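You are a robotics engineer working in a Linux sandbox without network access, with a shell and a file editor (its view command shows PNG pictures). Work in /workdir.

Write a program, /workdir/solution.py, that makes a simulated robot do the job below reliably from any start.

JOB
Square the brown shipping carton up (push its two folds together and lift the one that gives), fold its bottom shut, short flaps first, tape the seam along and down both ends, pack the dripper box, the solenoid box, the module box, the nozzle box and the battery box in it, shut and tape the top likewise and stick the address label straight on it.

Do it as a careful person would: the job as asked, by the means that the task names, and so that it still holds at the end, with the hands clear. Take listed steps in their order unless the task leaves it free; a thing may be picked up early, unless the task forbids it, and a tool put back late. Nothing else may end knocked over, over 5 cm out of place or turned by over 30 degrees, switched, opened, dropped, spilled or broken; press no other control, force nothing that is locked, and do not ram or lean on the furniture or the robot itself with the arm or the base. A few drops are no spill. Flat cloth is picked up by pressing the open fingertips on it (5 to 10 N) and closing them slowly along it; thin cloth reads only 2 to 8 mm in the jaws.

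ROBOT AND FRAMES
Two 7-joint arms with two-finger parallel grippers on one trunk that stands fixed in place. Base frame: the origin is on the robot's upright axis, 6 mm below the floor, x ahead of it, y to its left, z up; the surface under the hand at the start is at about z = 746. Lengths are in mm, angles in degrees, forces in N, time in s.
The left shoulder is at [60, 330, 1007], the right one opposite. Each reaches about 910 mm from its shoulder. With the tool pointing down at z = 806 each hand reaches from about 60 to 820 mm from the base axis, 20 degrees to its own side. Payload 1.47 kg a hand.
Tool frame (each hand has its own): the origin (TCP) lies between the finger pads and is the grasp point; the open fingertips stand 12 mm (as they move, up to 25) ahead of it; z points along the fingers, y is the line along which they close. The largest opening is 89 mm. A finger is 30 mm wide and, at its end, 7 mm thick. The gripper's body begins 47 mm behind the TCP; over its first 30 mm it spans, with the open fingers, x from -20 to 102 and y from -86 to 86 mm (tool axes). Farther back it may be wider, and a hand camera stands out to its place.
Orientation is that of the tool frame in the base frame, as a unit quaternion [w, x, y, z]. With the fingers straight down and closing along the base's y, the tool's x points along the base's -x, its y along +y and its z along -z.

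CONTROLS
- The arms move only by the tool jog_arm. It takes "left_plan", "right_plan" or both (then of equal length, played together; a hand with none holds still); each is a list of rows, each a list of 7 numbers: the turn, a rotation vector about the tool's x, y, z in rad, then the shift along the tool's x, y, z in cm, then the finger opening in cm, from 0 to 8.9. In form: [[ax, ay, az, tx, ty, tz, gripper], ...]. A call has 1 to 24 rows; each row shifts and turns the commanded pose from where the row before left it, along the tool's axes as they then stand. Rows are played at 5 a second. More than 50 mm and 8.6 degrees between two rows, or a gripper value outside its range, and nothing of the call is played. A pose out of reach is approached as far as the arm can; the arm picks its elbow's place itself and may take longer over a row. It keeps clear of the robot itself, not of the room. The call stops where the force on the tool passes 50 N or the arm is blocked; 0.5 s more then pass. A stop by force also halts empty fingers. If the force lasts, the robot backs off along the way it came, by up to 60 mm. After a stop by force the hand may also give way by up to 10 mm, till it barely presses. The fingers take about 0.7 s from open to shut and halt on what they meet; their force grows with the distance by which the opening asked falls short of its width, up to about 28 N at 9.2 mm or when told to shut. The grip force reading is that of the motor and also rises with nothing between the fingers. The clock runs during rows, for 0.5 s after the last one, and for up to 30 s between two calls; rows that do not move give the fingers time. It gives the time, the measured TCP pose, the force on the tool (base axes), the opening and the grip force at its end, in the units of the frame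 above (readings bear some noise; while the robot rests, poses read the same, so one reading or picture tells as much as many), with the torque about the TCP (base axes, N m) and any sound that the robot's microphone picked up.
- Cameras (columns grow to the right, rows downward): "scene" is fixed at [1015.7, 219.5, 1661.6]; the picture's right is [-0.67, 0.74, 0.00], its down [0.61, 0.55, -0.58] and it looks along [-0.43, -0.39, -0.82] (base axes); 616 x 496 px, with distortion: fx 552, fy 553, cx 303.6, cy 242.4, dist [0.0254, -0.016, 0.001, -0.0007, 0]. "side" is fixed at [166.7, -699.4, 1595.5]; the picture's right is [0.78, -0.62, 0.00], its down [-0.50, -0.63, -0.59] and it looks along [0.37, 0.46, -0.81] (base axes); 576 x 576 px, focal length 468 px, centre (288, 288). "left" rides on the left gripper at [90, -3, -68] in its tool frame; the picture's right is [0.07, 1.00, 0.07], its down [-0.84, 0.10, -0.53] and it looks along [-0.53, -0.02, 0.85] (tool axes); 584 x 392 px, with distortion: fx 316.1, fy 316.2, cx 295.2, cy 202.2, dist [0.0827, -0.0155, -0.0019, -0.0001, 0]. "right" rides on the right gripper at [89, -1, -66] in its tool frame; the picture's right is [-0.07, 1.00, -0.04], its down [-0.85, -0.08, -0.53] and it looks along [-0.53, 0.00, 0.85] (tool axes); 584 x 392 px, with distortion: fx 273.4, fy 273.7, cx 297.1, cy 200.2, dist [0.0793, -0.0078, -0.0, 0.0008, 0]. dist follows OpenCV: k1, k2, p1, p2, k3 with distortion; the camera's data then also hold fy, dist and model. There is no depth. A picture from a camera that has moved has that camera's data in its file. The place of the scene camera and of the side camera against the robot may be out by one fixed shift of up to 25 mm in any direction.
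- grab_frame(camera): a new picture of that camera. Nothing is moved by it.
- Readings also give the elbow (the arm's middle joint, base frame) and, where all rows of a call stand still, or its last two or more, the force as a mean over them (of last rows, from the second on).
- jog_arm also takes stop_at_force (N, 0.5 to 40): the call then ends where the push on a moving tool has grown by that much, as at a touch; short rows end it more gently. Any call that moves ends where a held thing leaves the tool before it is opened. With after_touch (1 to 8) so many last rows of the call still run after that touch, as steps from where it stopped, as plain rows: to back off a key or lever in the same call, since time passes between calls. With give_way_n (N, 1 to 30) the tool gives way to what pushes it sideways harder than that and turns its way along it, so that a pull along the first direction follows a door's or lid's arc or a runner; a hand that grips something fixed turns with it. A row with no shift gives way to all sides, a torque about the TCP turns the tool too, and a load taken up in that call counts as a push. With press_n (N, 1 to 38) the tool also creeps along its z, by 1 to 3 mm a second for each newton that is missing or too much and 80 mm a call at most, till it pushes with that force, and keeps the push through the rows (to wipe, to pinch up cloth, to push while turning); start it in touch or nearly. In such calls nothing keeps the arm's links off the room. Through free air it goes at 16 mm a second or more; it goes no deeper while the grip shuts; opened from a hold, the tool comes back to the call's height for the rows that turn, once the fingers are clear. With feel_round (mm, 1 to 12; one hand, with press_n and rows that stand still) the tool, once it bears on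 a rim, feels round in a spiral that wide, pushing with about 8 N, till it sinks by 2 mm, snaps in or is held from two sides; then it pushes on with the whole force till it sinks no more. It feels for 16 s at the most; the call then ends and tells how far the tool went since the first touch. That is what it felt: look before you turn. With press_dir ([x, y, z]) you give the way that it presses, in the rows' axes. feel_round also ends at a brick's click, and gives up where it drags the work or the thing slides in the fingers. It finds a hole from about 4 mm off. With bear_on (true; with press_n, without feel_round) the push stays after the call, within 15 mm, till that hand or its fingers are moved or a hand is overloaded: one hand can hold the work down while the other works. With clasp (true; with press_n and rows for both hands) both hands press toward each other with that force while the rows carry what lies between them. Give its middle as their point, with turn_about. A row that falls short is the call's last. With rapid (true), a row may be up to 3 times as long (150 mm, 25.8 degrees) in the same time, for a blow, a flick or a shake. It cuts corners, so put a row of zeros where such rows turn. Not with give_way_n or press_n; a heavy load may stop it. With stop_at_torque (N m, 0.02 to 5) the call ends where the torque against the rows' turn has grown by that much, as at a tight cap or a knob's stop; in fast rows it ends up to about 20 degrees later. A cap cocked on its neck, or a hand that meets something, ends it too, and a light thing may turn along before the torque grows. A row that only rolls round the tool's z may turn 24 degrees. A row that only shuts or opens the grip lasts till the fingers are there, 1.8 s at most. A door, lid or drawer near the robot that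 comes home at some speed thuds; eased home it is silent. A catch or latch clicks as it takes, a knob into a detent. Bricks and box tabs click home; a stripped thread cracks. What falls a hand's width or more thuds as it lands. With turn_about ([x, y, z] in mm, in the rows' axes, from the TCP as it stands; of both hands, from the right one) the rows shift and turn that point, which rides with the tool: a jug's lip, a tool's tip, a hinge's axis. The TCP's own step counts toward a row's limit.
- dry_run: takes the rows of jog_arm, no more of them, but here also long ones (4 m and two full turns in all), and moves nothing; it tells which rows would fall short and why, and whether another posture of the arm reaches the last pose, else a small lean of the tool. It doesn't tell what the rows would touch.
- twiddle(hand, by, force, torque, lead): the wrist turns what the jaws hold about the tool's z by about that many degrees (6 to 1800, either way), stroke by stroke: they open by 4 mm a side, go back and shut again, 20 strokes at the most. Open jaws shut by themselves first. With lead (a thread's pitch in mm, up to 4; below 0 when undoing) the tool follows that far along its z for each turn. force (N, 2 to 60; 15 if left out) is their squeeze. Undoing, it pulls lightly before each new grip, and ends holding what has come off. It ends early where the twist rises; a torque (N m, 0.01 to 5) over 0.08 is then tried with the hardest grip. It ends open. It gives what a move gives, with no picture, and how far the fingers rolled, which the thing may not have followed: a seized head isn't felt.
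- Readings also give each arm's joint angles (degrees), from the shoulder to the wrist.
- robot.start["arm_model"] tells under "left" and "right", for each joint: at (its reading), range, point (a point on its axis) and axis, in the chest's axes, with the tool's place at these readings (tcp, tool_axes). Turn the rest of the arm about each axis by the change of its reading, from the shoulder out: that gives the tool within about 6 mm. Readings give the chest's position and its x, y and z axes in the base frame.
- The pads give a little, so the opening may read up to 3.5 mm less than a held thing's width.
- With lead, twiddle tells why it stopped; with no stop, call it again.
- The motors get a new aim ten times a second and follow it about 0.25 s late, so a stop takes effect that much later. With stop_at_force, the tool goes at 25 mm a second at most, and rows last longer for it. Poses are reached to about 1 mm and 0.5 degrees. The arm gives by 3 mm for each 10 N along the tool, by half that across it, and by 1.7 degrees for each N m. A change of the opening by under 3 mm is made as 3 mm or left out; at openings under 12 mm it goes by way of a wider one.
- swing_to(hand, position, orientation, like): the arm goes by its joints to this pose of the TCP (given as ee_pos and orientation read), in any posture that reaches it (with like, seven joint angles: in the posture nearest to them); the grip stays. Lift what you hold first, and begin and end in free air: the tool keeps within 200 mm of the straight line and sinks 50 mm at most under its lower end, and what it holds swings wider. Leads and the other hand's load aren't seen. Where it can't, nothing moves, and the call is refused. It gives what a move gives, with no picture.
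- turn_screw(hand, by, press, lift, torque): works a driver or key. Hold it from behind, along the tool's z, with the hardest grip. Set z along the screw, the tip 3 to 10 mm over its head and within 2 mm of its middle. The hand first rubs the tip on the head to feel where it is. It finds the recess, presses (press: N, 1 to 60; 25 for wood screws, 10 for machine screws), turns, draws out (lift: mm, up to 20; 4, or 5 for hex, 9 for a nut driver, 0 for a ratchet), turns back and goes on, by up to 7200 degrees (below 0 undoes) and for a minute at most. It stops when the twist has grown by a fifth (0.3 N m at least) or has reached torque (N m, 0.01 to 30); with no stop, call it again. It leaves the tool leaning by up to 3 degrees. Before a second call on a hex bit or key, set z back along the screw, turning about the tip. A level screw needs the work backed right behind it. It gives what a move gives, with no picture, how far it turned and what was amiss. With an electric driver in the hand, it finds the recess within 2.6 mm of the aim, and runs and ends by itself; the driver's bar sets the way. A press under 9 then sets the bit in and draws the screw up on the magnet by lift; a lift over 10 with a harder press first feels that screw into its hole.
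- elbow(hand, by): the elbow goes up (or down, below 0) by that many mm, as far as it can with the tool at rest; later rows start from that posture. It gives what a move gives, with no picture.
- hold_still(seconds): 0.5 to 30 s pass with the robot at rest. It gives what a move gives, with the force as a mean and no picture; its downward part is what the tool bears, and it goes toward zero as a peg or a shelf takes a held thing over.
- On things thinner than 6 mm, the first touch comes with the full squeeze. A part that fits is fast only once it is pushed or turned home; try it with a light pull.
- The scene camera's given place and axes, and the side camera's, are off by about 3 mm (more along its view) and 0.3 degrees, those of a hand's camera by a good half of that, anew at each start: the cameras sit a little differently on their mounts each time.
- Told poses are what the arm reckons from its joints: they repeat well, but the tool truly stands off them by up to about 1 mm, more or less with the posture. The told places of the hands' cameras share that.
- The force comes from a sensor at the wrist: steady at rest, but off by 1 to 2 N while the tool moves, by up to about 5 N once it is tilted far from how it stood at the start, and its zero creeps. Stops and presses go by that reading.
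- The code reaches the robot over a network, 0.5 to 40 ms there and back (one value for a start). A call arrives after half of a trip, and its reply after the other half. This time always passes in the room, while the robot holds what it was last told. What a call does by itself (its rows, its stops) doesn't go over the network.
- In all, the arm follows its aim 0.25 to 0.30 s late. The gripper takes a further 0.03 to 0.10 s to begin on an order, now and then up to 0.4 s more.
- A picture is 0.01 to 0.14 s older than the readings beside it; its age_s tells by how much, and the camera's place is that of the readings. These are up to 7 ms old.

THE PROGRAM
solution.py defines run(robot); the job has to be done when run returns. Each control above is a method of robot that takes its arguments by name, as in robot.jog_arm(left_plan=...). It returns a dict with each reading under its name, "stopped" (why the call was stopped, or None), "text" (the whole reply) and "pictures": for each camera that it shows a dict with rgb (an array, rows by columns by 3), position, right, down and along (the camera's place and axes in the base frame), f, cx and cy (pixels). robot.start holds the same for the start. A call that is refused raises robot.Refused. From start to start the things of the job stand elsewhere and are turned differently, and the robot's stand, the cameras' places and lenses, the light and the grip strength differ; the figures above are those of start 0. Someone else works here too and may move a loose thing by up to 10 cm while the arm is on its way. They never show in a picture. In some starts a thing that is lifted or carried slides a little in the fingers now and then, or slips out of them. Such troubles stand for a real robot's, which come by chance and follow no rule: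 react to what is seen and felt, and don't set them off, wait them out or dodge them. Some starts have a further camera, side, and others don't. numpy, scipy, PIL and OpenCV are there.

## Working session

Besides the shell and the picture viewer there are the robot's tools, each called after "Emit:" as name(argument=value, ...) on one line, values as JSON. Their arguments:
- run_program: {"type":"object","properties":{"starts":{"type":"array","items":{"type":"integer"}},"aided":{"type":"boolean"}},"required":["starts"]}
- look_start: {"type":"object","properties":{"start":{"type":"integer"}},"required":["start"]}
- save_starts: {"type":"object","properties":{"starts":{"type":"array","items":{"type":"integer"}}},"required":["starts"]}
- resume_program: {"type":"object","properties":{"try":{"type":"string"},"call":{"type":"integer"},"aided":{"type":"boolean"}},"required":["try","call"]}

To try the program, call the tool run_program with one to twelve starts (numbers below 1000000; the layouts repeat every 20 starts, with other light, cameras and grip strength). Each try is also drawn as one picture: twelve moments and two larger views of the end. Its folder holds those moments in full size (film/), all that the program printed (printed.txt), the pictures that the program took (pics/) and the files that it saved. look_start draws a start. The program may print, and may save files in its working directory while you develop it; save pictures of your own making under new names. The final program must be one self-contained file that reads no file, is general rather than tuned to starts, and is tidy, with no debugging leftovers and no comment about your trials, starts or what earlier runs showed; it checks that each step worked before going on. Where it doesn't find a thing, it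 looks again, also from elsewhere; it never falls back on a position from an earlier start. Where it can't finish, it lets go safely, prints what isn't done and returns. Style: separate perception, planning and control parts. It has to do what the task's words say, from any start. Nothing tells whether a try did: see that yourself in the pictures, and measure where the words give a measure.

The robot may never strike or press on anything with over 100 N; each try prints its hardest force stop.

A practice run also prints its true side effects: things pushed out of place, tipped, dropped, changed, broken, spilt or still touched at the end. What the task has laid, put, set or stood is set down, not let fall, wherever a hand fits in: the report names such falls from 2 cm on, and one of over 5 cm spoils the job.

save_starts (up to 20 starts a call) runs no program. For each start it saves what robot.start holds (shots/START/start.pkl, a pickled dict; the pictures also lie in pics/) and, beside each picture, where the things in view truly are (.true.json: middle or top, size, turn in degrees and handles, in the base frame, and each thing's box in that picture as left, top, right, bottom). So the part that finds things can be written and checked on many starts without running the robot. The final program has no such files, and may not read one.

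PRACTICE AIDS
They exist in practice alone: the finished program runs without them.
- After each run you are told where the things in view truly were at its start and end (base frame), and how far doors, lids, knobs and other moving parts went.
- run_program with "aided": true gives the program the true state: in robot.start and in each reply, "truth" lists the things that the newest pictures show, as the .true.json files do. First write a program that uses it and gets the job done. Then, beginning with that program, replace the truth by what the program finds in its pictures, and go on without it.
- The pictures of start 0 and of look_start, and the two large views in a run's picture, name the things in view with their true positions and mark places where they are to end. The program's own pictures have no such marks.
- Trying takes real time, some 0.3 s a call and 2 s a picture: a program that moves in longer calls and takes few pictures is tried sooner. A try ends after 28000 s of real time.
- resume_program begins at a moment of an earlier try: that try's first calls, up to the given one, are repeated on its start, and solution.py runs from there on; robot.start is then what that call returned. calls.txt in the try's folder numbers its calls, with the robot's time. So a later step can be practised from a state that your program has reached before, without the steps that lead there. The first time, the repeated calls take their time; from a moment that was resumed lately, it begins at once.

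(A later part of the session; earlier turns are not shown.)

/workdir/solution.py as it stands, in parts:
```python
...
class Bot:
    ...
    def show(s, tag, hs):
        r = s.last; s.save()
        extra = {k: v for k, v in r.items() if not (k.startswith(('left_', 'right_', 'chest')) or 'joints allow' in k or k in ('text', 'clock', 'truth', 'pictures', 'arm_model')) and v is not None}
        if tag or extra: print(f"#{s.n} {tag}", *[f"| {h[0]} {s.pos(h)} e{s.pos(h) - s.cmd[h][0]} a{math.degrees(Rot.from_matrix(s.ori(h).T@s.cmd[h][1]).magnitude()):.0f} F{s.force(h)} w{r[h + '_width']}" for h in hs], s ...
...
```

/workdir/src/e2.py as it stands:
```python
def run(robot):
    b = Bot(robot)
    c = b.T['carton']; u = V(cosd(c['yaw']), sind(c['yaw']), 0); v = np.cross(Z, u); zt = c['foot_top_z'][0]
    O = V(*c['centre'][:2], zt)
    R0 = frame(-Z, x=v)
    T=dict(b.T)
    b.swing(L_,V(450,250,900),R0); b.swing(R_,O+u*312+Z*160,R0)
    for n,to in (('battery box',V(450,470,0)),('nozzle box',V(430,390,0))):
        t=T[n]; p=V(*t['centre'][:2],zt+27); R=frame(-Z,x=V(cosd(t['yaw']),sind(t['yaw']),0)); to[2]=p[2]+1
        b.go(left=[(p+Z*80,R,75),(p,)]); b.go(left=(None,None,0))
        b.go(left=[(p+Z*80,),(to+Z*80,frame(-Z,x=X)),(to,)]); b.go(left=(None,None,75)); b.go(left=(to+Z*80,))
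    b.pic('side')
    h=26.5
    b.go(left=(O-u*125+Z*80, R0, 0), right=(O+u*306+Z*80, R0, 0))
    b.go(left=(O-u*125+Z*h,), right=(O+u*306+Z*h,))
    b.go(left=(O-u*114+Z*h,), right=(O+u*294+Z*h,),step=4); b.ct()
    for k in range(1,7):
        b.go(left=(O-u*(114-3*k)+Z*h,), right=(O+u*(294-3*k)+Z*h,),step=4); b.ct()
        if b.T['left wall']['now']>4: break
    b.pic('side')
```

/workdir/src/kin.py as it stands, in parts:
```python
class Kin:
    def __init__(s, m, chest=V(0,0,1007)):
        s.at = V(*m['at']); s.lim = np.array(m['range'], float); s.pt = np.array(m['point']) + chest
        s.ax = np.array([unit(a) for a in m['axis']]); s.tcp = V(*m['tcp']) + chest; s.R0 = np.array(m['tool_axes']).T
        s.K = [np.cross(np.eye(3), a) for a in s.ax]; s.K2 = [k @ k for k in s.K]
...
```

```bash
cd /workdir
mkdir -p parts parts_dev; cat > parts/10_geometry.py <<'E'
"""Erect, pack, tape and label a shipping carton with two arms.

The file has five parts: geometry, perception, planning, control and the job itself.
Lengths are in mm, angles in degrees and forces in N, all in the robot's base frame.
"""
import itertools
import math
from collections import namedtuple

import cv2
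import numpy as np
from scipy import ndimage, optimize
from scipy.spatial.transform import Rotation

# ======================================================================================
# GEOMETRY
# ======================================================================================

LEFT, RIGHT = "left", "right"
OTHER = {LEFT: RIGHT, RIGHT: LEFT}
X, Y, Z = np.eye(3)
WIDE = 89.0

Pose = namedtuple("Pose", "p R g")
Pose.__doc__ = "Place of the TCP, axes of the tool (columns) and finger opening."


class Failed(Exception):
    """A step of the job cannot be done or did not work."""


def vec(*values):
    return np.array(values, float)


def norm(v):
    return float(np.linalg.norm(v))


def unit(v):
    return np.asarray(v, float) / norm(v)


def sind(angle):
    return math.sin(math.radians(angle))


def cosd(angle):
    return math.cos(math.radians(angle))


def heading(yaw):
    return vec(cosd(yaw), sind(yaw), 0)


def yaw_of(v):
    return math.degrees(math.atan2(v[1], v[0]))


def wrap(angle, period=360.0):
    return (angle + period / 2) % period - period / 2


def at_height(p, z):
    return vec(p[0], p[1], z)


def rot(axis, angle):
    return Rotation.from_rotvec(unit(axis) * math.radians(angle)).as_matrix()


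def frame(z, x):
    """Axes with the given z and with x as near to the given one as can be."""
    z = unit(z)
    x = unit(x - z * np.dot(x, z))
    return np.column_stack([x, np.cross(z, x), z])


def angle_between(Ra, Rb):
    return math.degrees(Rotation.from_matrix(Ra.T @ Rb).magnitude())


def shifted(pose, by):
    return pose._replace(p=pose.p + by)


def opened(pose, opening):
    return pose._replace(g=opening)


def turned(pose, R, about):
    return Pose(about + R @ (pose.p - about), R @ pose.R, pose.g)


def tip_reach(opening):
    """How far the fingertips stand ahead of the TCP; they swing on 55 mm links."""
    return math.sqrt(55.0 ** 2 - (opening / 2 - 9.5) ** 2) - 29.6


def tip_pose(point, R, opening=0.0, x=0.0, y=0.0):
    """The pose that brings the spot (x, y) of the plane of the fingertips to a point."""
    return Pose(point - R @ vec(x, y, tip_reach(opening)), R, opening)


def densify(starts, paths, step, turn):
    """Cut the paths of one or two hands into equally many rows that are short enough."""
    rows = {hand: [] for hand in paths}
    last = dict(starts)
    for i in range(max(map(len, paths.values()))):
        goal = {hand: path[min(i, len(path) - 1)] for hand, path in paths.items()}
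        count = max(1, *(math.ceil(max(norm(goal[h].p - last[h].p) / step,
                                       angle_between(last[h].R, goal[h].R) / turn) - 1e-6) for h in paths))
        for hand in paths:
            a, b = last[hand], goal[hand]
            twist = Rotation.from_matrix(a.R.T @ b.R).as_rotvec()
            for t in np.arange(1, count + 1) / count:
                rows[hand].append(Pose(a.p + (b.p - a.p) * t, a.R @ Rotation.from_rotvec(twist * t).as_matrix(), b.g))
        last = goal
    return rows


class Block(namedtuple("Block", "centre R half")):
    """A cuboid: its middle, its axes (columns) and half of its size along each."""

    def distance(self, points):
        beyond = np.abs((points - self.centre) @ self.R) - self.half
        return np.linalg.norm(np.maximum(beyond, 0), axis=-1) + np.minimum(beyond.max(-1), 0)

    def corners(self):
        return self.centre + np.array(list(itertools.product((-1, 1), repeat=3))) * self.half @ self.R.T


E
cat > parts/30_planning.py <<'E'
# ======================================================================================
# PLANNING
# ======================================================================================

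class Arm:
    """Kinematics and bulk of one arm. Every method works on many postures at once."""

    HAND_BALLS = np.array([
        (0, -28, -68, 25), (0, 28, -68, 25), (0, -20, -112, 33), (0, 20, -112, 33), (-42, 0, -101, 22),
        (0, 0, -160, 46), (0, 0, -210, 42), (0, 0, -260, 46), (92, 0, -83, 19), (60, 0, -106, 10)], float)
    ARM_RADII = vec(65, 65, 90, 60, 50, 50, 58)

    def __init__(self, model, chest):
        self.rest = vec(*model["at"])
        self.limits = np.array(model["range"], float)
        self.points = np.array(model["point"], float) + chest
        self.axes = np.array([unit(a) for a in model["axis"]])
        self.tcp = vec(*model["tcp"]) + chest
        self.tool = Rotation.from_matrix(np.array(model["tool_axes"]).T).as_matrix()
        self.skew = [np.cross(np.eye(3), a) for a in self.axes]
        self.shoulder = self.points[0]
        spread = np.random.default_rng(0).uniform(-1, 1, (72, 7))
        self.seeds = vec(0, 0, 0, 110, 0, 50, 0) + spread * vec(130, 70, 130, 50, 150, 90, 160)

    def forward(self, q):
        """TCP, tool axes, and each joint's point and axis."""
        R = np.broadcast_to(np.eye(3), q.shape[:-1] + (3, 3))
        t = np.zeros(q.shape[:-1] + (3,))
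        angles = np.radians(q - self.rest)[..., None, None]
        points, axes = [], []
        for i, K in enumerate(self.skew):
            points.append(R @ self.points[i] + t)
            axes.append(R @ self.axes[i])
            a = angles[..., i, :, :]
            R = R @ (np.eye(3) + np.sin(a) * K + (1 - np.cos(a)) * (K @ K))
            t = points[-1] - R @ self.points[i]
        return R @ self.tcp + t, R @ self.tool, np.stack(points, -2), np.stack(axes, -2)

    def converge(self, q, pose, rounds):
        """Move postures to a pose by the least joint motion, as the robot's own control does."""
        for _ in range(rounds):
            p, R, points, axes = self.forward(q)
            error = np.hstack([(pose.p - p) / 300, Rotation.from_matrix(pose.R @ R.transpose(0, 2, 1)).as_rotvec()])
            size = np.linalg.norm(error, axis=1)
            if size.max() < 2e-3:
                break
            error *= np.minimum(1, 0.4 / np.maximum(size, 1e-9))[:, None]
            Jt = np.concatenate([np.cross(axes, p[:, None] - points) / 300, axes], 2)
            change = Jt @ np.linalg.solve(Jt.transpose(0, 2, 1) @ Jt + 1e-3 * np.eye(6), error[..., None])
            q = np.clip(q + np.degrees(change[..., 0]), self.limits[:, 0], self.limits[:, 1])
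        return q, size < 6e-3

    def postures(self, pose, near):
        """A spread of different postures that reach a pose."""
        q, good = self.converge(np.vstack([near, self.seeds]), pose, 40)
        q = q[good]
        return q[np.sort(np.unique(np.round(q / 12), axis=0, return_index=True)[1])]

    def follow(self, q, rows):
        """The postures along the rows from each starting posture, and whether each got through."""
        trail, good = [], np.ones(len(q), bool)
        for pose in rows:
            q = q.copy()
            if good.any():
                q[good], good[good.copy()] = self.converge(q[good], pose, 5)
            trail.append(q)
        return np.stack(trail, 1), good

    def balls(self, q, opening, load=None):
        """Centres and radii of balls that cover the arm, the hand and what it carries."""
        p, R, points, axes = self.forward(q)
        shoulder, upper, elbow, wrist = (points[..., i, :] for i in (0, 2, 3, 4))
        along = axes[..., 4, :] * np.sign(np.sum(axes[..., 4, :] * (wrist - elbow), -1, keepdims=True))
        arm = np.stack([(shoulder + upper) / 2, upper * .8 + shoulder * .2, elbow,
                        wrist - 235 * along, wrist - 160 * along, wrist - 85 * along, wrist], -2)
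        fingers = [(0, side * (opening / 2 + 4), tip_reach(opening) - back, 13) for side in (-1, 1) for back in (14, 38)]
        knuckles = [(0, side * (40 + opening * .38), -46 - opening * .2, 13) for side in (-1, 1)]
        local = np.vstack([self.HAND_BALLS, knuckles, fingers] + ([] if load is None else [load]))
        hand = p[..., None, :] + local[:, :3] @ np.swapaxes(R, -1, -2)
        return np.concatenate([arm, hand], -2), np.concatenate([self.ARM_RADII, local[:, 3]])

    def self_clearance(self, centres, radii):
        """Gap between the hand and the arm's own column, upper arm and forearm."""
        n = len(self.ARM_RADII)
        gaps = np.linalg.norm(centres[..., n:, None, :] - centres[..., None, :n - 2, :], axis=-1)
        gaps = (gaps - radii[n:, None] - radii[None, :n - 2]).min((-1, -2))
        offset = centres[..., n - 3:, :] - self.shoulder
        offset[..., 2] = np.maximum(offset[..., 2], 0)
        return np.minimum(gaps, (np.linalg.norm(offset, axis=-1) - radii[n - 3:] - 85).min(-1))


class MotionPlanner:
    """Chooses postures and ways that keep the arms within their ranges and off the room."""

    BULK = len(Arm.ARM_RADII) + len(Arm.HAND_BALLS)

    def __init__(self, start):
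        chest = vec(*start["chest position"])
        self.arms = {hand: Arm(start["arm_model"][hand], chest) for hand in OTHER}
        self.obstacles = {"mast": Block(chest, np.eye(3), vec(40, 40, 900))}
        self.loads = {LEFT: None, RIGHT: None}

    def clearance(self, hand, q, opening, other=None, working=False):
        """The least gap to anything. At work, the fingers and their load are meant to touch."""
        arm = self.arms[hand]
        centres, radii = arm.balls(q, opening, self.loads[hand])
        gap = arm.self_clearance(centres, radii)
        if other is not None:
            apart = np.linalg.norm(centres[..., :, None, :] - other[0][..., None, :, :], axis=-1)
            gap = np.minimum(gap, (apart - radii[:, None] - other[1]).min((-1, -2)))
        if working:
            centres, radii = centres[..., :self.BULK, :], radii[:self.BULK].copy()
            radii[len(arm.ARM_RADII):] -= 15
        for block in self.obstacles.values():
            gap = np.minimum(gap, (block.distance(centres) - radii).min(-1))
        return gap

    def rate(self, hand, starts, rows, other=None, free_rows=0):
        """Score the rows as played from each starting posture; above zero means safe.

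        The first free_rows rows pass through free air, the others are work.
        """
        arm = self.arms[hand]
        trail, good = arm.follow(starts, rows)
        score = np.full(len(starts), -1e3)
        if good.any():
            q = trail[good]
            gap = self.clearance(hand, q, rows[-1].g, other, working=True).min(1)
            if free_rows:
                gap = np.minimum(gap, self.clearance(hand, q[:, :free_rows], rows[0].g).min(1))
            slack = np.minimum(q - arm.limits[:, 0], arm.limits[:, 1] - q).min((1, 2))
            jump = np.abs(np.diff(np.concatenate([starts[good, None], q], 1), axis=1)).max((1, 2))
            bend = q[..., 3].min(1)
            score[good] = np.min([gap - 5, 1.5 * (slack - 4), 2.5 * (24 - jump), bend - 32], 0)
        return score, trail

    def joint_way(self, hand, start, goal, opening, other):
        """Postures that lead from start to goal by straight moves of the joints, or None."""
        arm = self.arms[hand]
        ends = self.clearance(hand, np.array([start, goal]), opening, other)

        def margin(a, b, gap_a, gap_b):
            t = np.linspace(0, 1, 25)
            q = a[..., None, :] + (b - a)[..., None, :] * t[:, None]
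            wanted = np.minimum(20, np.minimum(gap_a - 2 + 60 * t, gap_b - 2 + 60 * (1 - t)))
            return (self.clearance(hand, q, opening, other) - wanted).min(-1)

        if margin(start, goal, *ends) >= 0:
            return [goal]
        random = np.random.default_rng(0)
        for spread in (15, 30, 50, 80):
            via = start + (goal - start) * random.uniform(0, 1, (120, 1)) + random.normal(0, spread, (120, 7))
            via = np.clip(via, arm.limits[:, 0] + 8, arm.limits[:, 1] - 8)
            via = via[(self.clearance(hand, via, opening, other) > 25) & (via[:, 3] > 40)]
            if len(via):
                via = via[(margin(start, via, ends[0], 99) >= 0) & (margin(via, goal, 99, ends[1]) >= 0)]
            if len(via):
                length = np.linalg.norm(via - start, axis=1) + np.linalg.norm(via - goal, axis=1)
                return [via[length.argmin()], goal]
        return None

    def best_postures(self, hand, path, near, other=None):
        """Starting postures from which a path can be played, the best first, with their scores."""
        arm = self.arms[hand]
        starts = arm.postures(path[0], near)
        if not len(starts):
            return starts, np.zeros(0)
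        score, trail = self.rate(hand, starts, densify({hand: path[0]}, {hand: path}, 30, 7)[hand], other)
        elbow = arm.forward(trail)[2][..., 3, 2].min(1) - arm.shoulder[2]
        merit = np.minimum(score, 25) + elbow / 25 - np.abs(starts - near)[:, :6].sum(1) / 45
        order = [i for i in np.argsort(-merit) if score[i] > 0]
        return starts[order], score[order]


E
cat > parts/50_control.py <<'E'
# ======================================================================================
# CONTROL
# ======================================================================================

class Slipped(Failed):
    """What a hand held has left its fingers."""


class Hands:
    """Moves the two hands by poses in the base frame and keeps their readings."""

    def __init__(self, robot):
        self.robot = robot
        self.reading = robot.start
        self.planner = MotionPlanner(robot.start)
        self.aim = {hand: opened(self.pose(hand), WIDE) for hand in OTHER}

    def call(self, control, **arguments):
        reply = getattr(self.robot, control)(**arguments)
        if "left_ee_pos" in reply:
            self.reading = reply
        return reply

    def pose(self, hand):
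        w, x, y, z = self.reading[hand + "_orientation"]
        return Pose(vec(*self.reading[hand + "_ee_pos"]), Rotation.from_quat([x, y, z, w]).as_matrix(), self.width(hand))

    def width(self, hand):
        return float(self.reading[hand + "_width"])

    def force(self, hand):
        return vec(*self.reading[hand + "_wrist_force"])

    def torque(self, hand):
        return vec(*self.reading[hand + "_torque"])

    def joints(self, hand):
        return vec(*self.reading[hand + "_joint angles"])

    def bulk(self, hand):
        return self.planner.arms[hand].balls(self.joints(hand), self.width(hand), self.planner.loads[hand])

    def look(self, camera):
        return View(self.call("grab_frame", camera=camera)["pictures"][camera])

    def wait(self, seconds):
        self.call("hold_still", seconds=float(seconds))

    def resync(self, hand):
        self.aim[hand] = opened(self.pose(hand), self.aim[hand].g)

    def move(self, paths, step=40.0, turn=8.0, touch=None):
        """Play paths, given by hand, at `step` mm a row. With `touch`, stop at that force and tell so."""
        paths = {hand: [path] if isinstance(path, Pose) else path for hand, path in paths.items()}
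        rows = densify(self.aim, paths, step, turn)
        options = {} if touch is None else {"stop_at_force": float(touch)}
        count = len(next(iter(rows.values())))
        size = math.ceil(count / math.ceil(count / 24))
        for first in range(0, count, size):
            plans = {}
            for hand in paths:
                plans[hand + "_plan"] = plan = []
                for pose in rows[hand][first:first + size]:
                    last, self.aim[hand] = self.aim[hand], pose
                    plan.append([*Rotation.from_matrix(last.R.T @ pose.R).as_rotvec().tolist(),
                                 *(last.R.T @ (pose.p - last.p) / 10).tolist(), float(pose.g) / 10])
            reply = self.call("jog_arm", **plans, **options)
            trouble = reply["stopped"] or next((key for key in reply if "out of reach" in key), None)
            if trouble:
                for hand in paths:
                    self.resync(hand)
                if touch is not None and "as much as was asked" in trouble:
                    return True
                raise (Slipped if "left the tool" in trouble else Failed)(trouble)
        return False

    def shift(self, hand, by, **options):
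        return self.move({hand: shifted(self.aim[hand], by)}, **options)

    def grip(self, hand, opening):
        self.move({hand: [opened(self.aim[hand], opening)] * 2})
        return self.width(hand)

    def swing(self, hand, way):
        """Go through postures by the joints, in stretches short enough to be foreseen."""
        arm = self.planner.arms[hand]
        for goal in way:
            start = self.joints(hand)
            for count in range(1, 9):
                t = np.linspace(0, 1, 8 * count + 1)
                places = arm.forward(start + (goal - start) * t[:, None])[0]
                chords = np.column_stack([np.interp(t, t[::8], places[::8, i]) for i in range(3)])
                if np.linalg.norm(places - chords, axis=1).max() < 120 and (chords - places)[:, 2].max() < 35:
                    break
            for k in range(1, count + 1):
                q = start + (goal - start) * k / count
                p, R = arm.forward(q)[:2]
                x, y, z, w = Rotation.from_matrix(R).as_quat().tolist()
                reply = self.call("swing_to", hand=hand, position=p.tolist(), orientation=[w, x, y, z], like=q.tolist())
                self.resync(hand)
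                if reply["stopped"]:
                    raise (Slipped if "left the tool" in reply["stopped"] else Failed)(reply["stopped"])

    def approach(self, hand, path, mind_other=True):
        """Bring a hand through free air to the start of a path, in a posture that suits all of it."""
        path = [path] if isinstance(path, Pose) else path
        planner, other = self.planner, self.bulk(OTHER[hand])
        at_work = other if mind_other else None
        here, q = self.aim[hand], self.joints(hand)
        work = densify({hand: path[0]}, {hand: path}, 30, 7)[hand]
        for rise in (None, 0, 90):
            top = max(here.p[2], path[0].p[2]) + (rise or 0)
            way = [] if rise is None else [pose._replace(p=at_height(pose.p, top)) for pose in (here, path[0])]
            rows = densify(self.aim, {hand: way + path[:1]}, 30, 7)[hand]
            score, trail = planner.rate(hand, q[None], rows, other, free_rows=len(rows))
            if score[0] > 5 and planner.rate(hand, trail[:, -1], work, at_work)[0][0] > 8:
                self.move({hand: way + path[:1]}, step=45)
                return
        for goal in planner.best_postures(hand, path, q, at_work)[0][:6]:
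            way = planner.joint_way(hand, self.joints(hand), goal, self.width(hand), other)
            if way is None:
                continue
            try:
                self.swing(hand, way)
            except self.robot.Refused:
                continue
            self.move({hand: path[0]})
            return
        raise Failed(f"the {hand} arm finds no clear way to {np.round(path[0].p)}")

    def perform(self, hand, path, **options):
        self.approach(hand, path)
        return self.move({hand: path[1:]}, **options)


E
cat > parts/20_perception.py <<'E'
# ======================================================================================
# PERCEPTION
# ======================================================================================

class View:
    """One picture together with the camera that took it."""

    def __init__(self, picture):
        self.rgb = np.asarray(picture["rgb"])
        self.position = vec(*picture["position"])
        self.axes = np.array([picture["right"], picture["down"], picture["along"]], float)
        self.K = np.array([[picture["f"], 0, picture["cx"]], [0, picture.get("fy", picture["f"]), picture["cy"]], [0, 0, 1.]])
        self.distortion = vec(*picture.get("dist", np.zeros(5)))

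    def project(self, points):
        local = (np.asarray(points, float) - self.position) @ self.axes.T
        depth = np.maximum(local[..., 2], 1e-3)
        x, y = local[..., 0] / depth, local[..., 1] / depth
        r2 = np.minimum(x * x + y * y, 2.5)
        k1, k2, p1, p2, k3 = self.distortion
        gain = 1 + r2 * (k1 + r2 * (k2 + r2 * k3))
        x, y = np.clip(x, -9, 9), np.clip(y, -9, 9)
        return np.stack([self.K[0, 0] * (x * gain + 2 * p1 * x * y + p2 * (r2 + 2 * x * x)) + self.K[0, 2],
                         self.K[1, 1] * (y * gain + p1 * (r2 + 2 * y * y) + 2 * p2 * x * y) + self.K[1, 2]], -1)

    def rays(self, pixels):
        flat = cv2.undistortPoints(np.asarray(pixels, float).reshape(-1, 1, 2), self.K, self.distortion).reshape(-1, 2)
        return np.column_stack([flat, np.ones(len(flat))]) @ self.axes

    def on_level(self, pixels, z):
        rays = self.rays(pixels)
        return self.position + rays * ((z - self.position[2]) / rays[:, 2:])

    def sample(self, points, image=None):
        """The picture, or an image of its size, at a two-dimensional array of points."""
        pixels = self.project(points).astype(np.float32)
        return cv2.remap(self.rgb if image is None else image, pixels[..., 0], pixels[..., 1], cv2.INTER_LINEAR)


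E
cat > parts_dev/dev.py <<'E'
import pickle, glob, time, os, sys, traceback
np.set_printoptions(precision=1, suppress=True, linewidth=200)
_Hands = Hands
def _short(n): return n.replace('brown shipping carton ', '').replace('brown shipping ', '')
def _enc(o):
    if isinstance(o, tuple) and hasattr(o, '_fields'): return ('__nt', type(o).__name__, [_enc(x) for x in o])
    if isinstance(o, dict): return {k: _enc(v) for k, v in o.items()}
    if isinstance(o, list): return [_enc(v) for v in o]
    if isinstance(o, tuple): return tuple(_enc(v) for v in o)
    if type(o).__name__ in globals() and hasattr(o, '__dict__') and not isinstance(o, type): return ('__ob', type(o).__name__, _enc(o.__dict__))
    return o
def _dec(o):
    if isinstance(o, tuple) and len(o) == 3 and isinstance(o[0], str) and o[0] == '__nt': return globals()[o[1]](*[_dec(x) for x in o[2]])
    if isinstance(o, tuple) and len(o) == 3 and isinstance(o[0], str) and o[0] == '__ob':
        x = object.__new__(globals()[o[1]]); x.__dict__.update(_dec(o[2])); return x
    if isinstance(o, dict): return {k: _dec(v) for k, v in o.items()}
    if isinstance(o, list): return [_dec(v) for v in o]
    if isinstance(o, tuple): return tuple(_dec(v) for v in o)
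    return o
class Hands(_Hands):
    verbose = False
    def __init__(s, robot):
        s.T = {}; s.n = 0; s.S = {}; s.seen = []; s.t0 = time.time(); s.robot = robot; s.reading = robot.start; s.job = None; s.jobstate = None
        s.trace = open('trace.txt', 'w'); s.stf = open('st2.pkl', 'wb')
        if robot.start.get('clock', 1) == 0 and 'arm_model' in robot.start:
            _Hands.__init__(s, robot); s.start0 = {k: robot.start[k] for k in ('arm_model', 'chest position')}
        else:
            name, n = RESUME; rec = None
            while rec is None:
                f = open(f'/workdir/runs/{name}/st2.pkl', 'rb'); parent = pickle.load(f)
                try:
                    while True:
                        x = pickle.load(f)
                        if x[0] == n: rec = x[1]
                except EOFError: pass
                if rec is None: name = parent[0]
            s.n = n; s.aim, s.T, s.S, s.start0, ob, lo, s.reading, s.jobstate = _dec(rec)
            s.planner = MotionPlanner(s.start0); s.planner.obstacles = ob; s.planner.loads = lo
        pickle.dump(RESUME, s.stf)
        s.note(robot.start)
    def save(s):
        js = None if s.job is None else {k: v for k, v in s.job.__dict__.items() if k not in ('hands', 'planner', 'obstacles', 'views')}
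        pickle.dump((s.n, _enc((s.aim, s.T, s.S, s.start0, s.planner.obstacles, s.planner.loads, {k: v for k, v in s.reading.items() if k not in ('pictures', 'truth', 'text', 'arm_model')}, js))), s.stf); s.stf.flush()
    def note(s, r):
        for t in r.get('truth', []): s.T[_short(t['name'])] = t
        s.seen = [_short(t['name']) for t in r.get('truth', [])]
    def call(s, control, **a):
        s.save()
        try: r = _Hands.call(s, control, **a)
        except s.robot.Refused as e:
            s.n += 1; print(f'#{s.n} REFUSED', control, str(e)[:200]); raise
        s.n += 1; s.note(r)
        if control == 'grab_frame':
            pickle.dump((r['pictures'][a['camera']], _enc({h: s.pose(h) for h in OTHER}), r.get('truth')), open(f"p{s.n:04d}_{a['camera']}.pkl", 'wb'))
            print(f'#{s.n} pic', a['camera'], file=s.trace, flush=True)
        elif 'left_ee_pos' in r:
            extra = {k: v for k, v in r.items() if not (k.startswith(('left_', 'right_', 'chest', 'stopped in')) or 'joints allow' in k or 'so far' in k or k in ('text', 'clock', 'truth', 'pictures', 'arm_model')) and v is not None}
            if 'as much as was asked' in str(extra.get('stopped')): extra['stopped'] = 'touch'
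            hs = [h for h in OTHER if h + '_plan' in a or a.get('hand') == h]
            print(f"#{s.n} t{r['clock']:.0f} {control[:5]} {sys._getframe(2).f_code.co_name}", s.state(hs), extra or '', file=s.trace, flush=True)
            if extra and extra != {'stopped': 'touch'} and control != 'hold_still' and not all('mean' in k for k in extra): print(f'#{s.n}', str(extra)[:250])
            if control == 'swing_to':
                e = np.abs(s.joints(a['hand']) - a['like']).max()
                if e > 4: print(f'#{s.n} swing posture off by {e:.0f}')
        return r
    def state(s, hs):
        return ' '.join(f"| {h[0]} {s.pose(h).p} e{s.pose(h).p - s.aim[h].p} a{angle_between(s.pose(h).R, s.aim[h].R):.0f} F{s.force(h)} w{s.width(h)}" for h in hs)
    def say(s, tag, *hs): print(f'#{s.n} {tag}', s.state(hs))
    def ct(s, tag='', only=''):
        c = s.T.get('carton', {})
        print(f'#{s.n} {tag}  carton', c.get('centre'), c.get('yaw'), c.get('tilt'), ' '.join(f"{''.join(w[0] for w in n.split())}={s.T[n]['now']:.0f}" for n in sorted(s.seen) if 'now' in s.T[n] and (abs(s.T[n]['now']) > 1.5) and n not in ('back wall',)))
    def cframe(s):
        s.look('scene'); s.look('side')
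        l, r, f = [vec(*s.T[n]['centre']) for n in ('left wall', 'right wall', 'carton')]
        c = (l + r) / 2; u = unit(r - l); n = unit(c - f - u * ((c - f) @ u)); s.ct()
        return c, u, n
def run(robot):
    b = Hands(robot)
    try: main(b)
    except Exception: print(traceback.format_exc()[-900:])
    b.save(); print(f'#{b.n} end, real {time.time() - b.t0:.0f}s cpu {time.process_time():.0f}s')
E
cat > b <<'E'
#!/bin/bash
# ./b devfile [try call]
( cat parts/*.py; echo "RESUME = ('$2', ${3:-0})"; cat parts_dev/dev.py parts_dev/$1.py ) > solution.py; python3 -m py_compile solution.py
E
chmod +x b
cat > parts_dev/x1.py <<'E'
def clasp_pose(c,u,s,az,gap,G=60,tilt=45,flip=1):
    up=rot(-u,az)@Z
    R=frame(-s*u*cosd(tilt)-up*sind(tilt),up*flip)
    return tip_pose(c+s*u*(113+gap),R,G,x=15*flip)
def tip(b,c,u,c1,u1,lift,a0,a1,sq=7,flip=-1):
    def path(s):
        P=lambda c,u,az,gap:clasp_pose(c,u,s,az,gap,flip=flip)
        return [P(c+Z*40,u,a0,60),P(c,u,a0,25),P(c,u,a0,-sq)]+[P(at_height(c+(c1-c)*t,lift),unit(u+(u1-u)*t),a0+(a1-a0)*t,-sq) for t in np.linspace(0,1,16)]+[P(c1+Z*6,u1,a1,-sq),P(c1-Z*8,u1,a1,-sq),P(c1,u1,a1,50)]
    W={LEFT:path(-1),RIGHT:path(1)}
    ob=b.planner.obstacles.pop('carton',None)
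    for h in W: b.approach(h,W[h],mind_other=False); print(b.joints(h))
    cut=lambda i,j:{h:W[h][i:j] for h in W}
    b.move(cut(1,2)); b.move(cut(2,3),step=6); b.say('clasp',LEFT,RIGHT); b.ct()
    b.move(cut(3,-2),step=15); b.say('turned',LEFT,RIGHT); b.ct()
    b.move(cut(-2,-1),step=3,touch=2); b.say('down',LEFT,RIGHT); b.look('side'); b.ct()
    b.move({LEFT:shifted(b.aim[LEFT],-u1*50),RIGHT:shifted(b.aim[RIGHT],u1*50)},step=10)
def main(b):
    c = b.T['carton']; u = heading(c['yaw']); v = np.cross(Z, u); zt = c['foot_top_z'][0]; b.S['zt']=zt
    O = at_height(c['centre'], zt); R0 = frame(-Z, v); T=dict(b.T); h=26.5
    ob=b.planner.obstacles; Rt=rot(Z,22)
    ob['bench']=Block(vec(0,0,zt-500),np.eye(3),vec(2000,2000,500))
    ob['wall']=Block(vec(78,600,1000)+Rt[:,1]*500,Rt,vec(2000,500,2000))
    ob['leaflet']=Block(vec(880,70,zt)+Rt[:,0]*150,Rt,vec(150,250,330))
    ob['feeder']=Block(vec(640,393,zt),rot(Z,-47),vec(62,75,78))
    ob['gun']=Block(vec(663,-306,zt),rot(Z,82),vec(155,65,58))
    for n,to in (('battery box',vec(450,470,0)),('nozzle box',vec(430,390,0))):
        t=T[n]; p=at_height(t['centre'],zt+29); R=frame(-Z,heading(t['yaw'])); to[2]=p[2]+1
        b.perform(LEFT,[Pose(p+Z*80,R,75),Pose(p,R,75)]); b.grip(LEFT,0)
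        R1=frame(-Z,X); b.move({LEFT:[Pose(p+Z*80,R,0),Pose(to+Z*80,R1,0),Pose(to,R1,0)]}); b.grip(LEFT,75); b.shift(LEFT,Z*80)
    def lp(t,pre=0):
        R=rot(v,-t)@R0
        return tip_pose(O-u*(112-pre)+Z*(2+14*sind(t)),R,0,y=7*np.sign(R[:,1]@u))
    def rq(a,r,t,pre=0,dz=0):
        R=rot(v,t)@R0
        return tip_pose(O+u*(110+r*cosd(a)-pre)+Z*(2+r*sind(a)+dz),R,0,y=-7*np.sign(R[:,1]@u))
    pre=[(2,-8),(2,15),(5,15),(8,14),(12,10),(16,7),(20,4),(30,2)]
    Lp=[shifted(lp(0,-8),Z*60)]+[lp(0,p) for a,p in pre]
    Rp=[shifted(rq(2,180,0,-8,-6),Z*60)]+[rq(a,180,0,p,-6) for a,p in pre]
    L2=[lp(t) for t in (15,30,45)]
    R2=[rq(a,180,0,0,-6) for a in range(35,81,5)]+[rq(80,174,t) for t in (15,30,45)]+[rq(85,168,45),rq(90,162,45),rq(95,160,45),rq(100,158,45),rq(105,155,45)]
    path=lambda a:rq(a,150-(a-108)*.3,min(55,150-a))
    R3=[path(a) for a in range(110,141,5)]; R4=[path(a) for a in range(140,69,-5)]
    b.approach(LEFT,Lp+L2); b.approach(RIGHT,Rp+R2+R3+R4,mind_other=False); b.look('side')
    b.move({LEFT:Lp[1],RIGHT:Rp[1]}); b.move({LEFT:Lp[2],RIGHT:Rp[2]},step=4); b.say('pre',LEFT,RIGHT)
    b.move({LEFT:Lp[3:],RIGHT:Rp[3:]},step=5); b.ct()
    b.move({LEFT:L2}); b.move({RIGHT:R2},step=10); b.ct()
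    b.move({LEFT:shifted(b.aim[LEFT],-u*10),RIGHT:rq(108,150,42)},step=4)
    b.shift(LEFT,-u*100+Z*60); b.shift(LEFT,-u*30+Z*150)
    b.move({RIGHT:R3},step=10); b.ct(); b.wait(14); b.move({RIGHT:R4},step=12)
    c,u,n=b.cframe()
    tip(b,c,u,vec(540,-40,zt+137),-Y,zt+175,-30,60)
    c,u,n=b.cframe(); print(c,u,n)
E
./b x1
```

```text
(no output)
```

Emit:
run_program(starts=[16], aided=true)

```text
start 16: the program ran to its end; ended at 9 s after 4 calls; force stops 0; side effects: none; picture: runs/015_start16/film.png
truly, at the start (base frame, mm): brown shipping carton middle [498.0, 73.0, 738.0], turned -96.0 degrees; dripper box middle [722.0, 221.0, 756.0], turned -41.0 degrees; brown shipping carton inside top [459.0, 77.0, 830.0], turned -96.0 degrees; solenoid box middle [326.0, 317.0, 758.0], turned -10.0 degrees; module box middle [300.0, 423.0, 753.0], turned 23.0 degrees; nozzle box middle [335.0, 224.0, 751.0], turned 76.0 degrees; battery box middle [548.0, 241.0, 747.0], turned 17.0 degrees; address label middle [627.0, 381.0, 811.0], turned -47.0 degrees; brown shipping carton back bottom flap middle [389.0, -96.0, 748.0], turned to 0.0 degrees (shut 90.0, open 0.0); label feeder middle [646.0, 399.0, 774.0], turned -47.0 degrees; brown shipping carton right bottom flap middle [391.0, -117.0, 741.0], turned to -0.0 degrees (shut 90.0, open 0.0); brown shipping carton back wall middle [480.0, -106.0, 748.0], turned to 178.0 degrees (shut 90.0, open 0.0); brown shipping carton right wall middle [478.0, -126.0, 741.0], turned to 2.0 degrees (shut 90.0, open 0.0); brown shipping carton front bottom flap middle [408.0, 83.0, 738.0], turned to 0.0 degrees (shut 90.0, open 0.0); brown shipping carton left bottom flap middle [413.0, 102.0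, 745.0], turned to 0.0 degrees (shut 90.0, open 0.0); brown shipping carton left wall middle [500.0, 93.0, 745.0], turned to 2.0 degrees (shut 90.0, open 0.0)
truly, at the end (base frame, mm): brown shipping carton middle [498.0, 73.0, 738.0], turned -96.0 degrees; dripper box middle [722.0, 221.0, 756.0], turned -41.0 degrees; brown shipping carton inside top [459.0, 77.0, 830.0], turned -96.0 degrees; solenoid box middle [326.0, 317.0, 758.0], turned -10.0 degrees; module box middle [300.0, 423.0, 753.0], turned 23.0 degrees; nozzle box middle [335.0, 224.0, 751.0], turned 76.0 degrees; battery box middle [550.0, 248.0, 747.0], turned 13.0 degrees; address label middle [627.0, 381.0, 811.0], turned -47.0 degrees; label feeder middle [646.0, 399.0, 774.0], turned -47.0 degrees; brown shipping carton left wall middle [500.0, 93.0, 745.0], turned to 2.0 degrees (shut 90.0, open 0.0); brown shipping carton left bottom flap middle [413.0, 102.0, 745.0], turned to 0.0 degrees (shut 90.0, open 0.0); brown shipping carton left top flap middle [587.0, 85.0, 745.0], turned to 0.0 degrees (shut 90.0, open 0.0); brown shipping carton front bottom flap middle [408.0, 83.0, 738.0], turned to 0.0 degrees (shut 90.0, open 0.0); brown shipping carton front top flap middle [589.0, 64.0, 738.0], turned to 0.0 degrees (shut 90.0, open 0.0); brown shipping carton back bottom flap middle [389.0, -96.0, 748.0], turned to 0.0 degrees (shut 90.0, open 0.0); brown shipping carton right bottom flap middle [391.0, -117.0, 741.0], turned to -0.0 degrees (shut 90.0, open 0.0)
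truly, parts that move: brown shipping carton back bottom flap turns from 90 (shut) to 0 (open) degrees: 0 at the start, 0 to 0 on the way, 0 at the end; brown shipping carton right bottom flap turns from 90 (shut) to 0 (open) degrees: -0 at the start, -0 to -0 on the way, -0 at the end; brown shipping carton back wall turns from 90 (shut) to 0 (open) degrees: 178 at the start, 178 to 178 on the way, 178 at the end; brown shipping carton right wall turns from 90 (shut) to 0 (open) degrees: 2 at the start, 2 to 2 on the way, 2 at the end; brown shipping carton front bottom flap turns from 90 (shut) to 0 (open) degrees: 0 at the start, 0 to 0 on the way, 0 at the end; brown shipping carton left bottom flap turns from 90 (shut) to 0 (open) degrees: 0 at the start, 0 to 0 on the way, 0 at the end; brown shipping carton left wall turns from 90 (shut) to 0 (open) degrees: 2 at the start, 2 to 2 on the way, 2 at the end; brown shipping carton left top flap turns from 90 (shut) to 0 (open) degrees: 0 at the start, 0 to 0 on the way, 0 at the end
#4 {'stopped': 'stopped in row 5 (left hand): the held thing left the tool; the commanded pose is now the measured one'}
Traceback (most recent call last):
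  File "solution.py", line 560, in run
    try: main(b)
         ~~~~^^^
  File "solution.py", line 591, in main
    R1=frame(-Z,X); b.move({LEFT:[Pose(p+Z*80,R,0),Pose(to+Z*80,R1,0),Pose(to,R1,0)]}); b.grip(LEFT,75); b.shift(LEFT,Z*80)
                    ~~~~~~^^^^^^^^^^^^^^^^^^^^^^^^^^^^^^^^^^^^^^^^^^^^^^^^^^^^^^^^^^^^
  File "solution.py", line 419, in move
    raise (Slipped if "left the tool" in trouble else Failed)(trouble)
<run_path>.Slipped: stopped in row 5 (left hand): the held thing left the tool; the commanded pose is now the measured one

#4 end, real 6s cpu 1s
```

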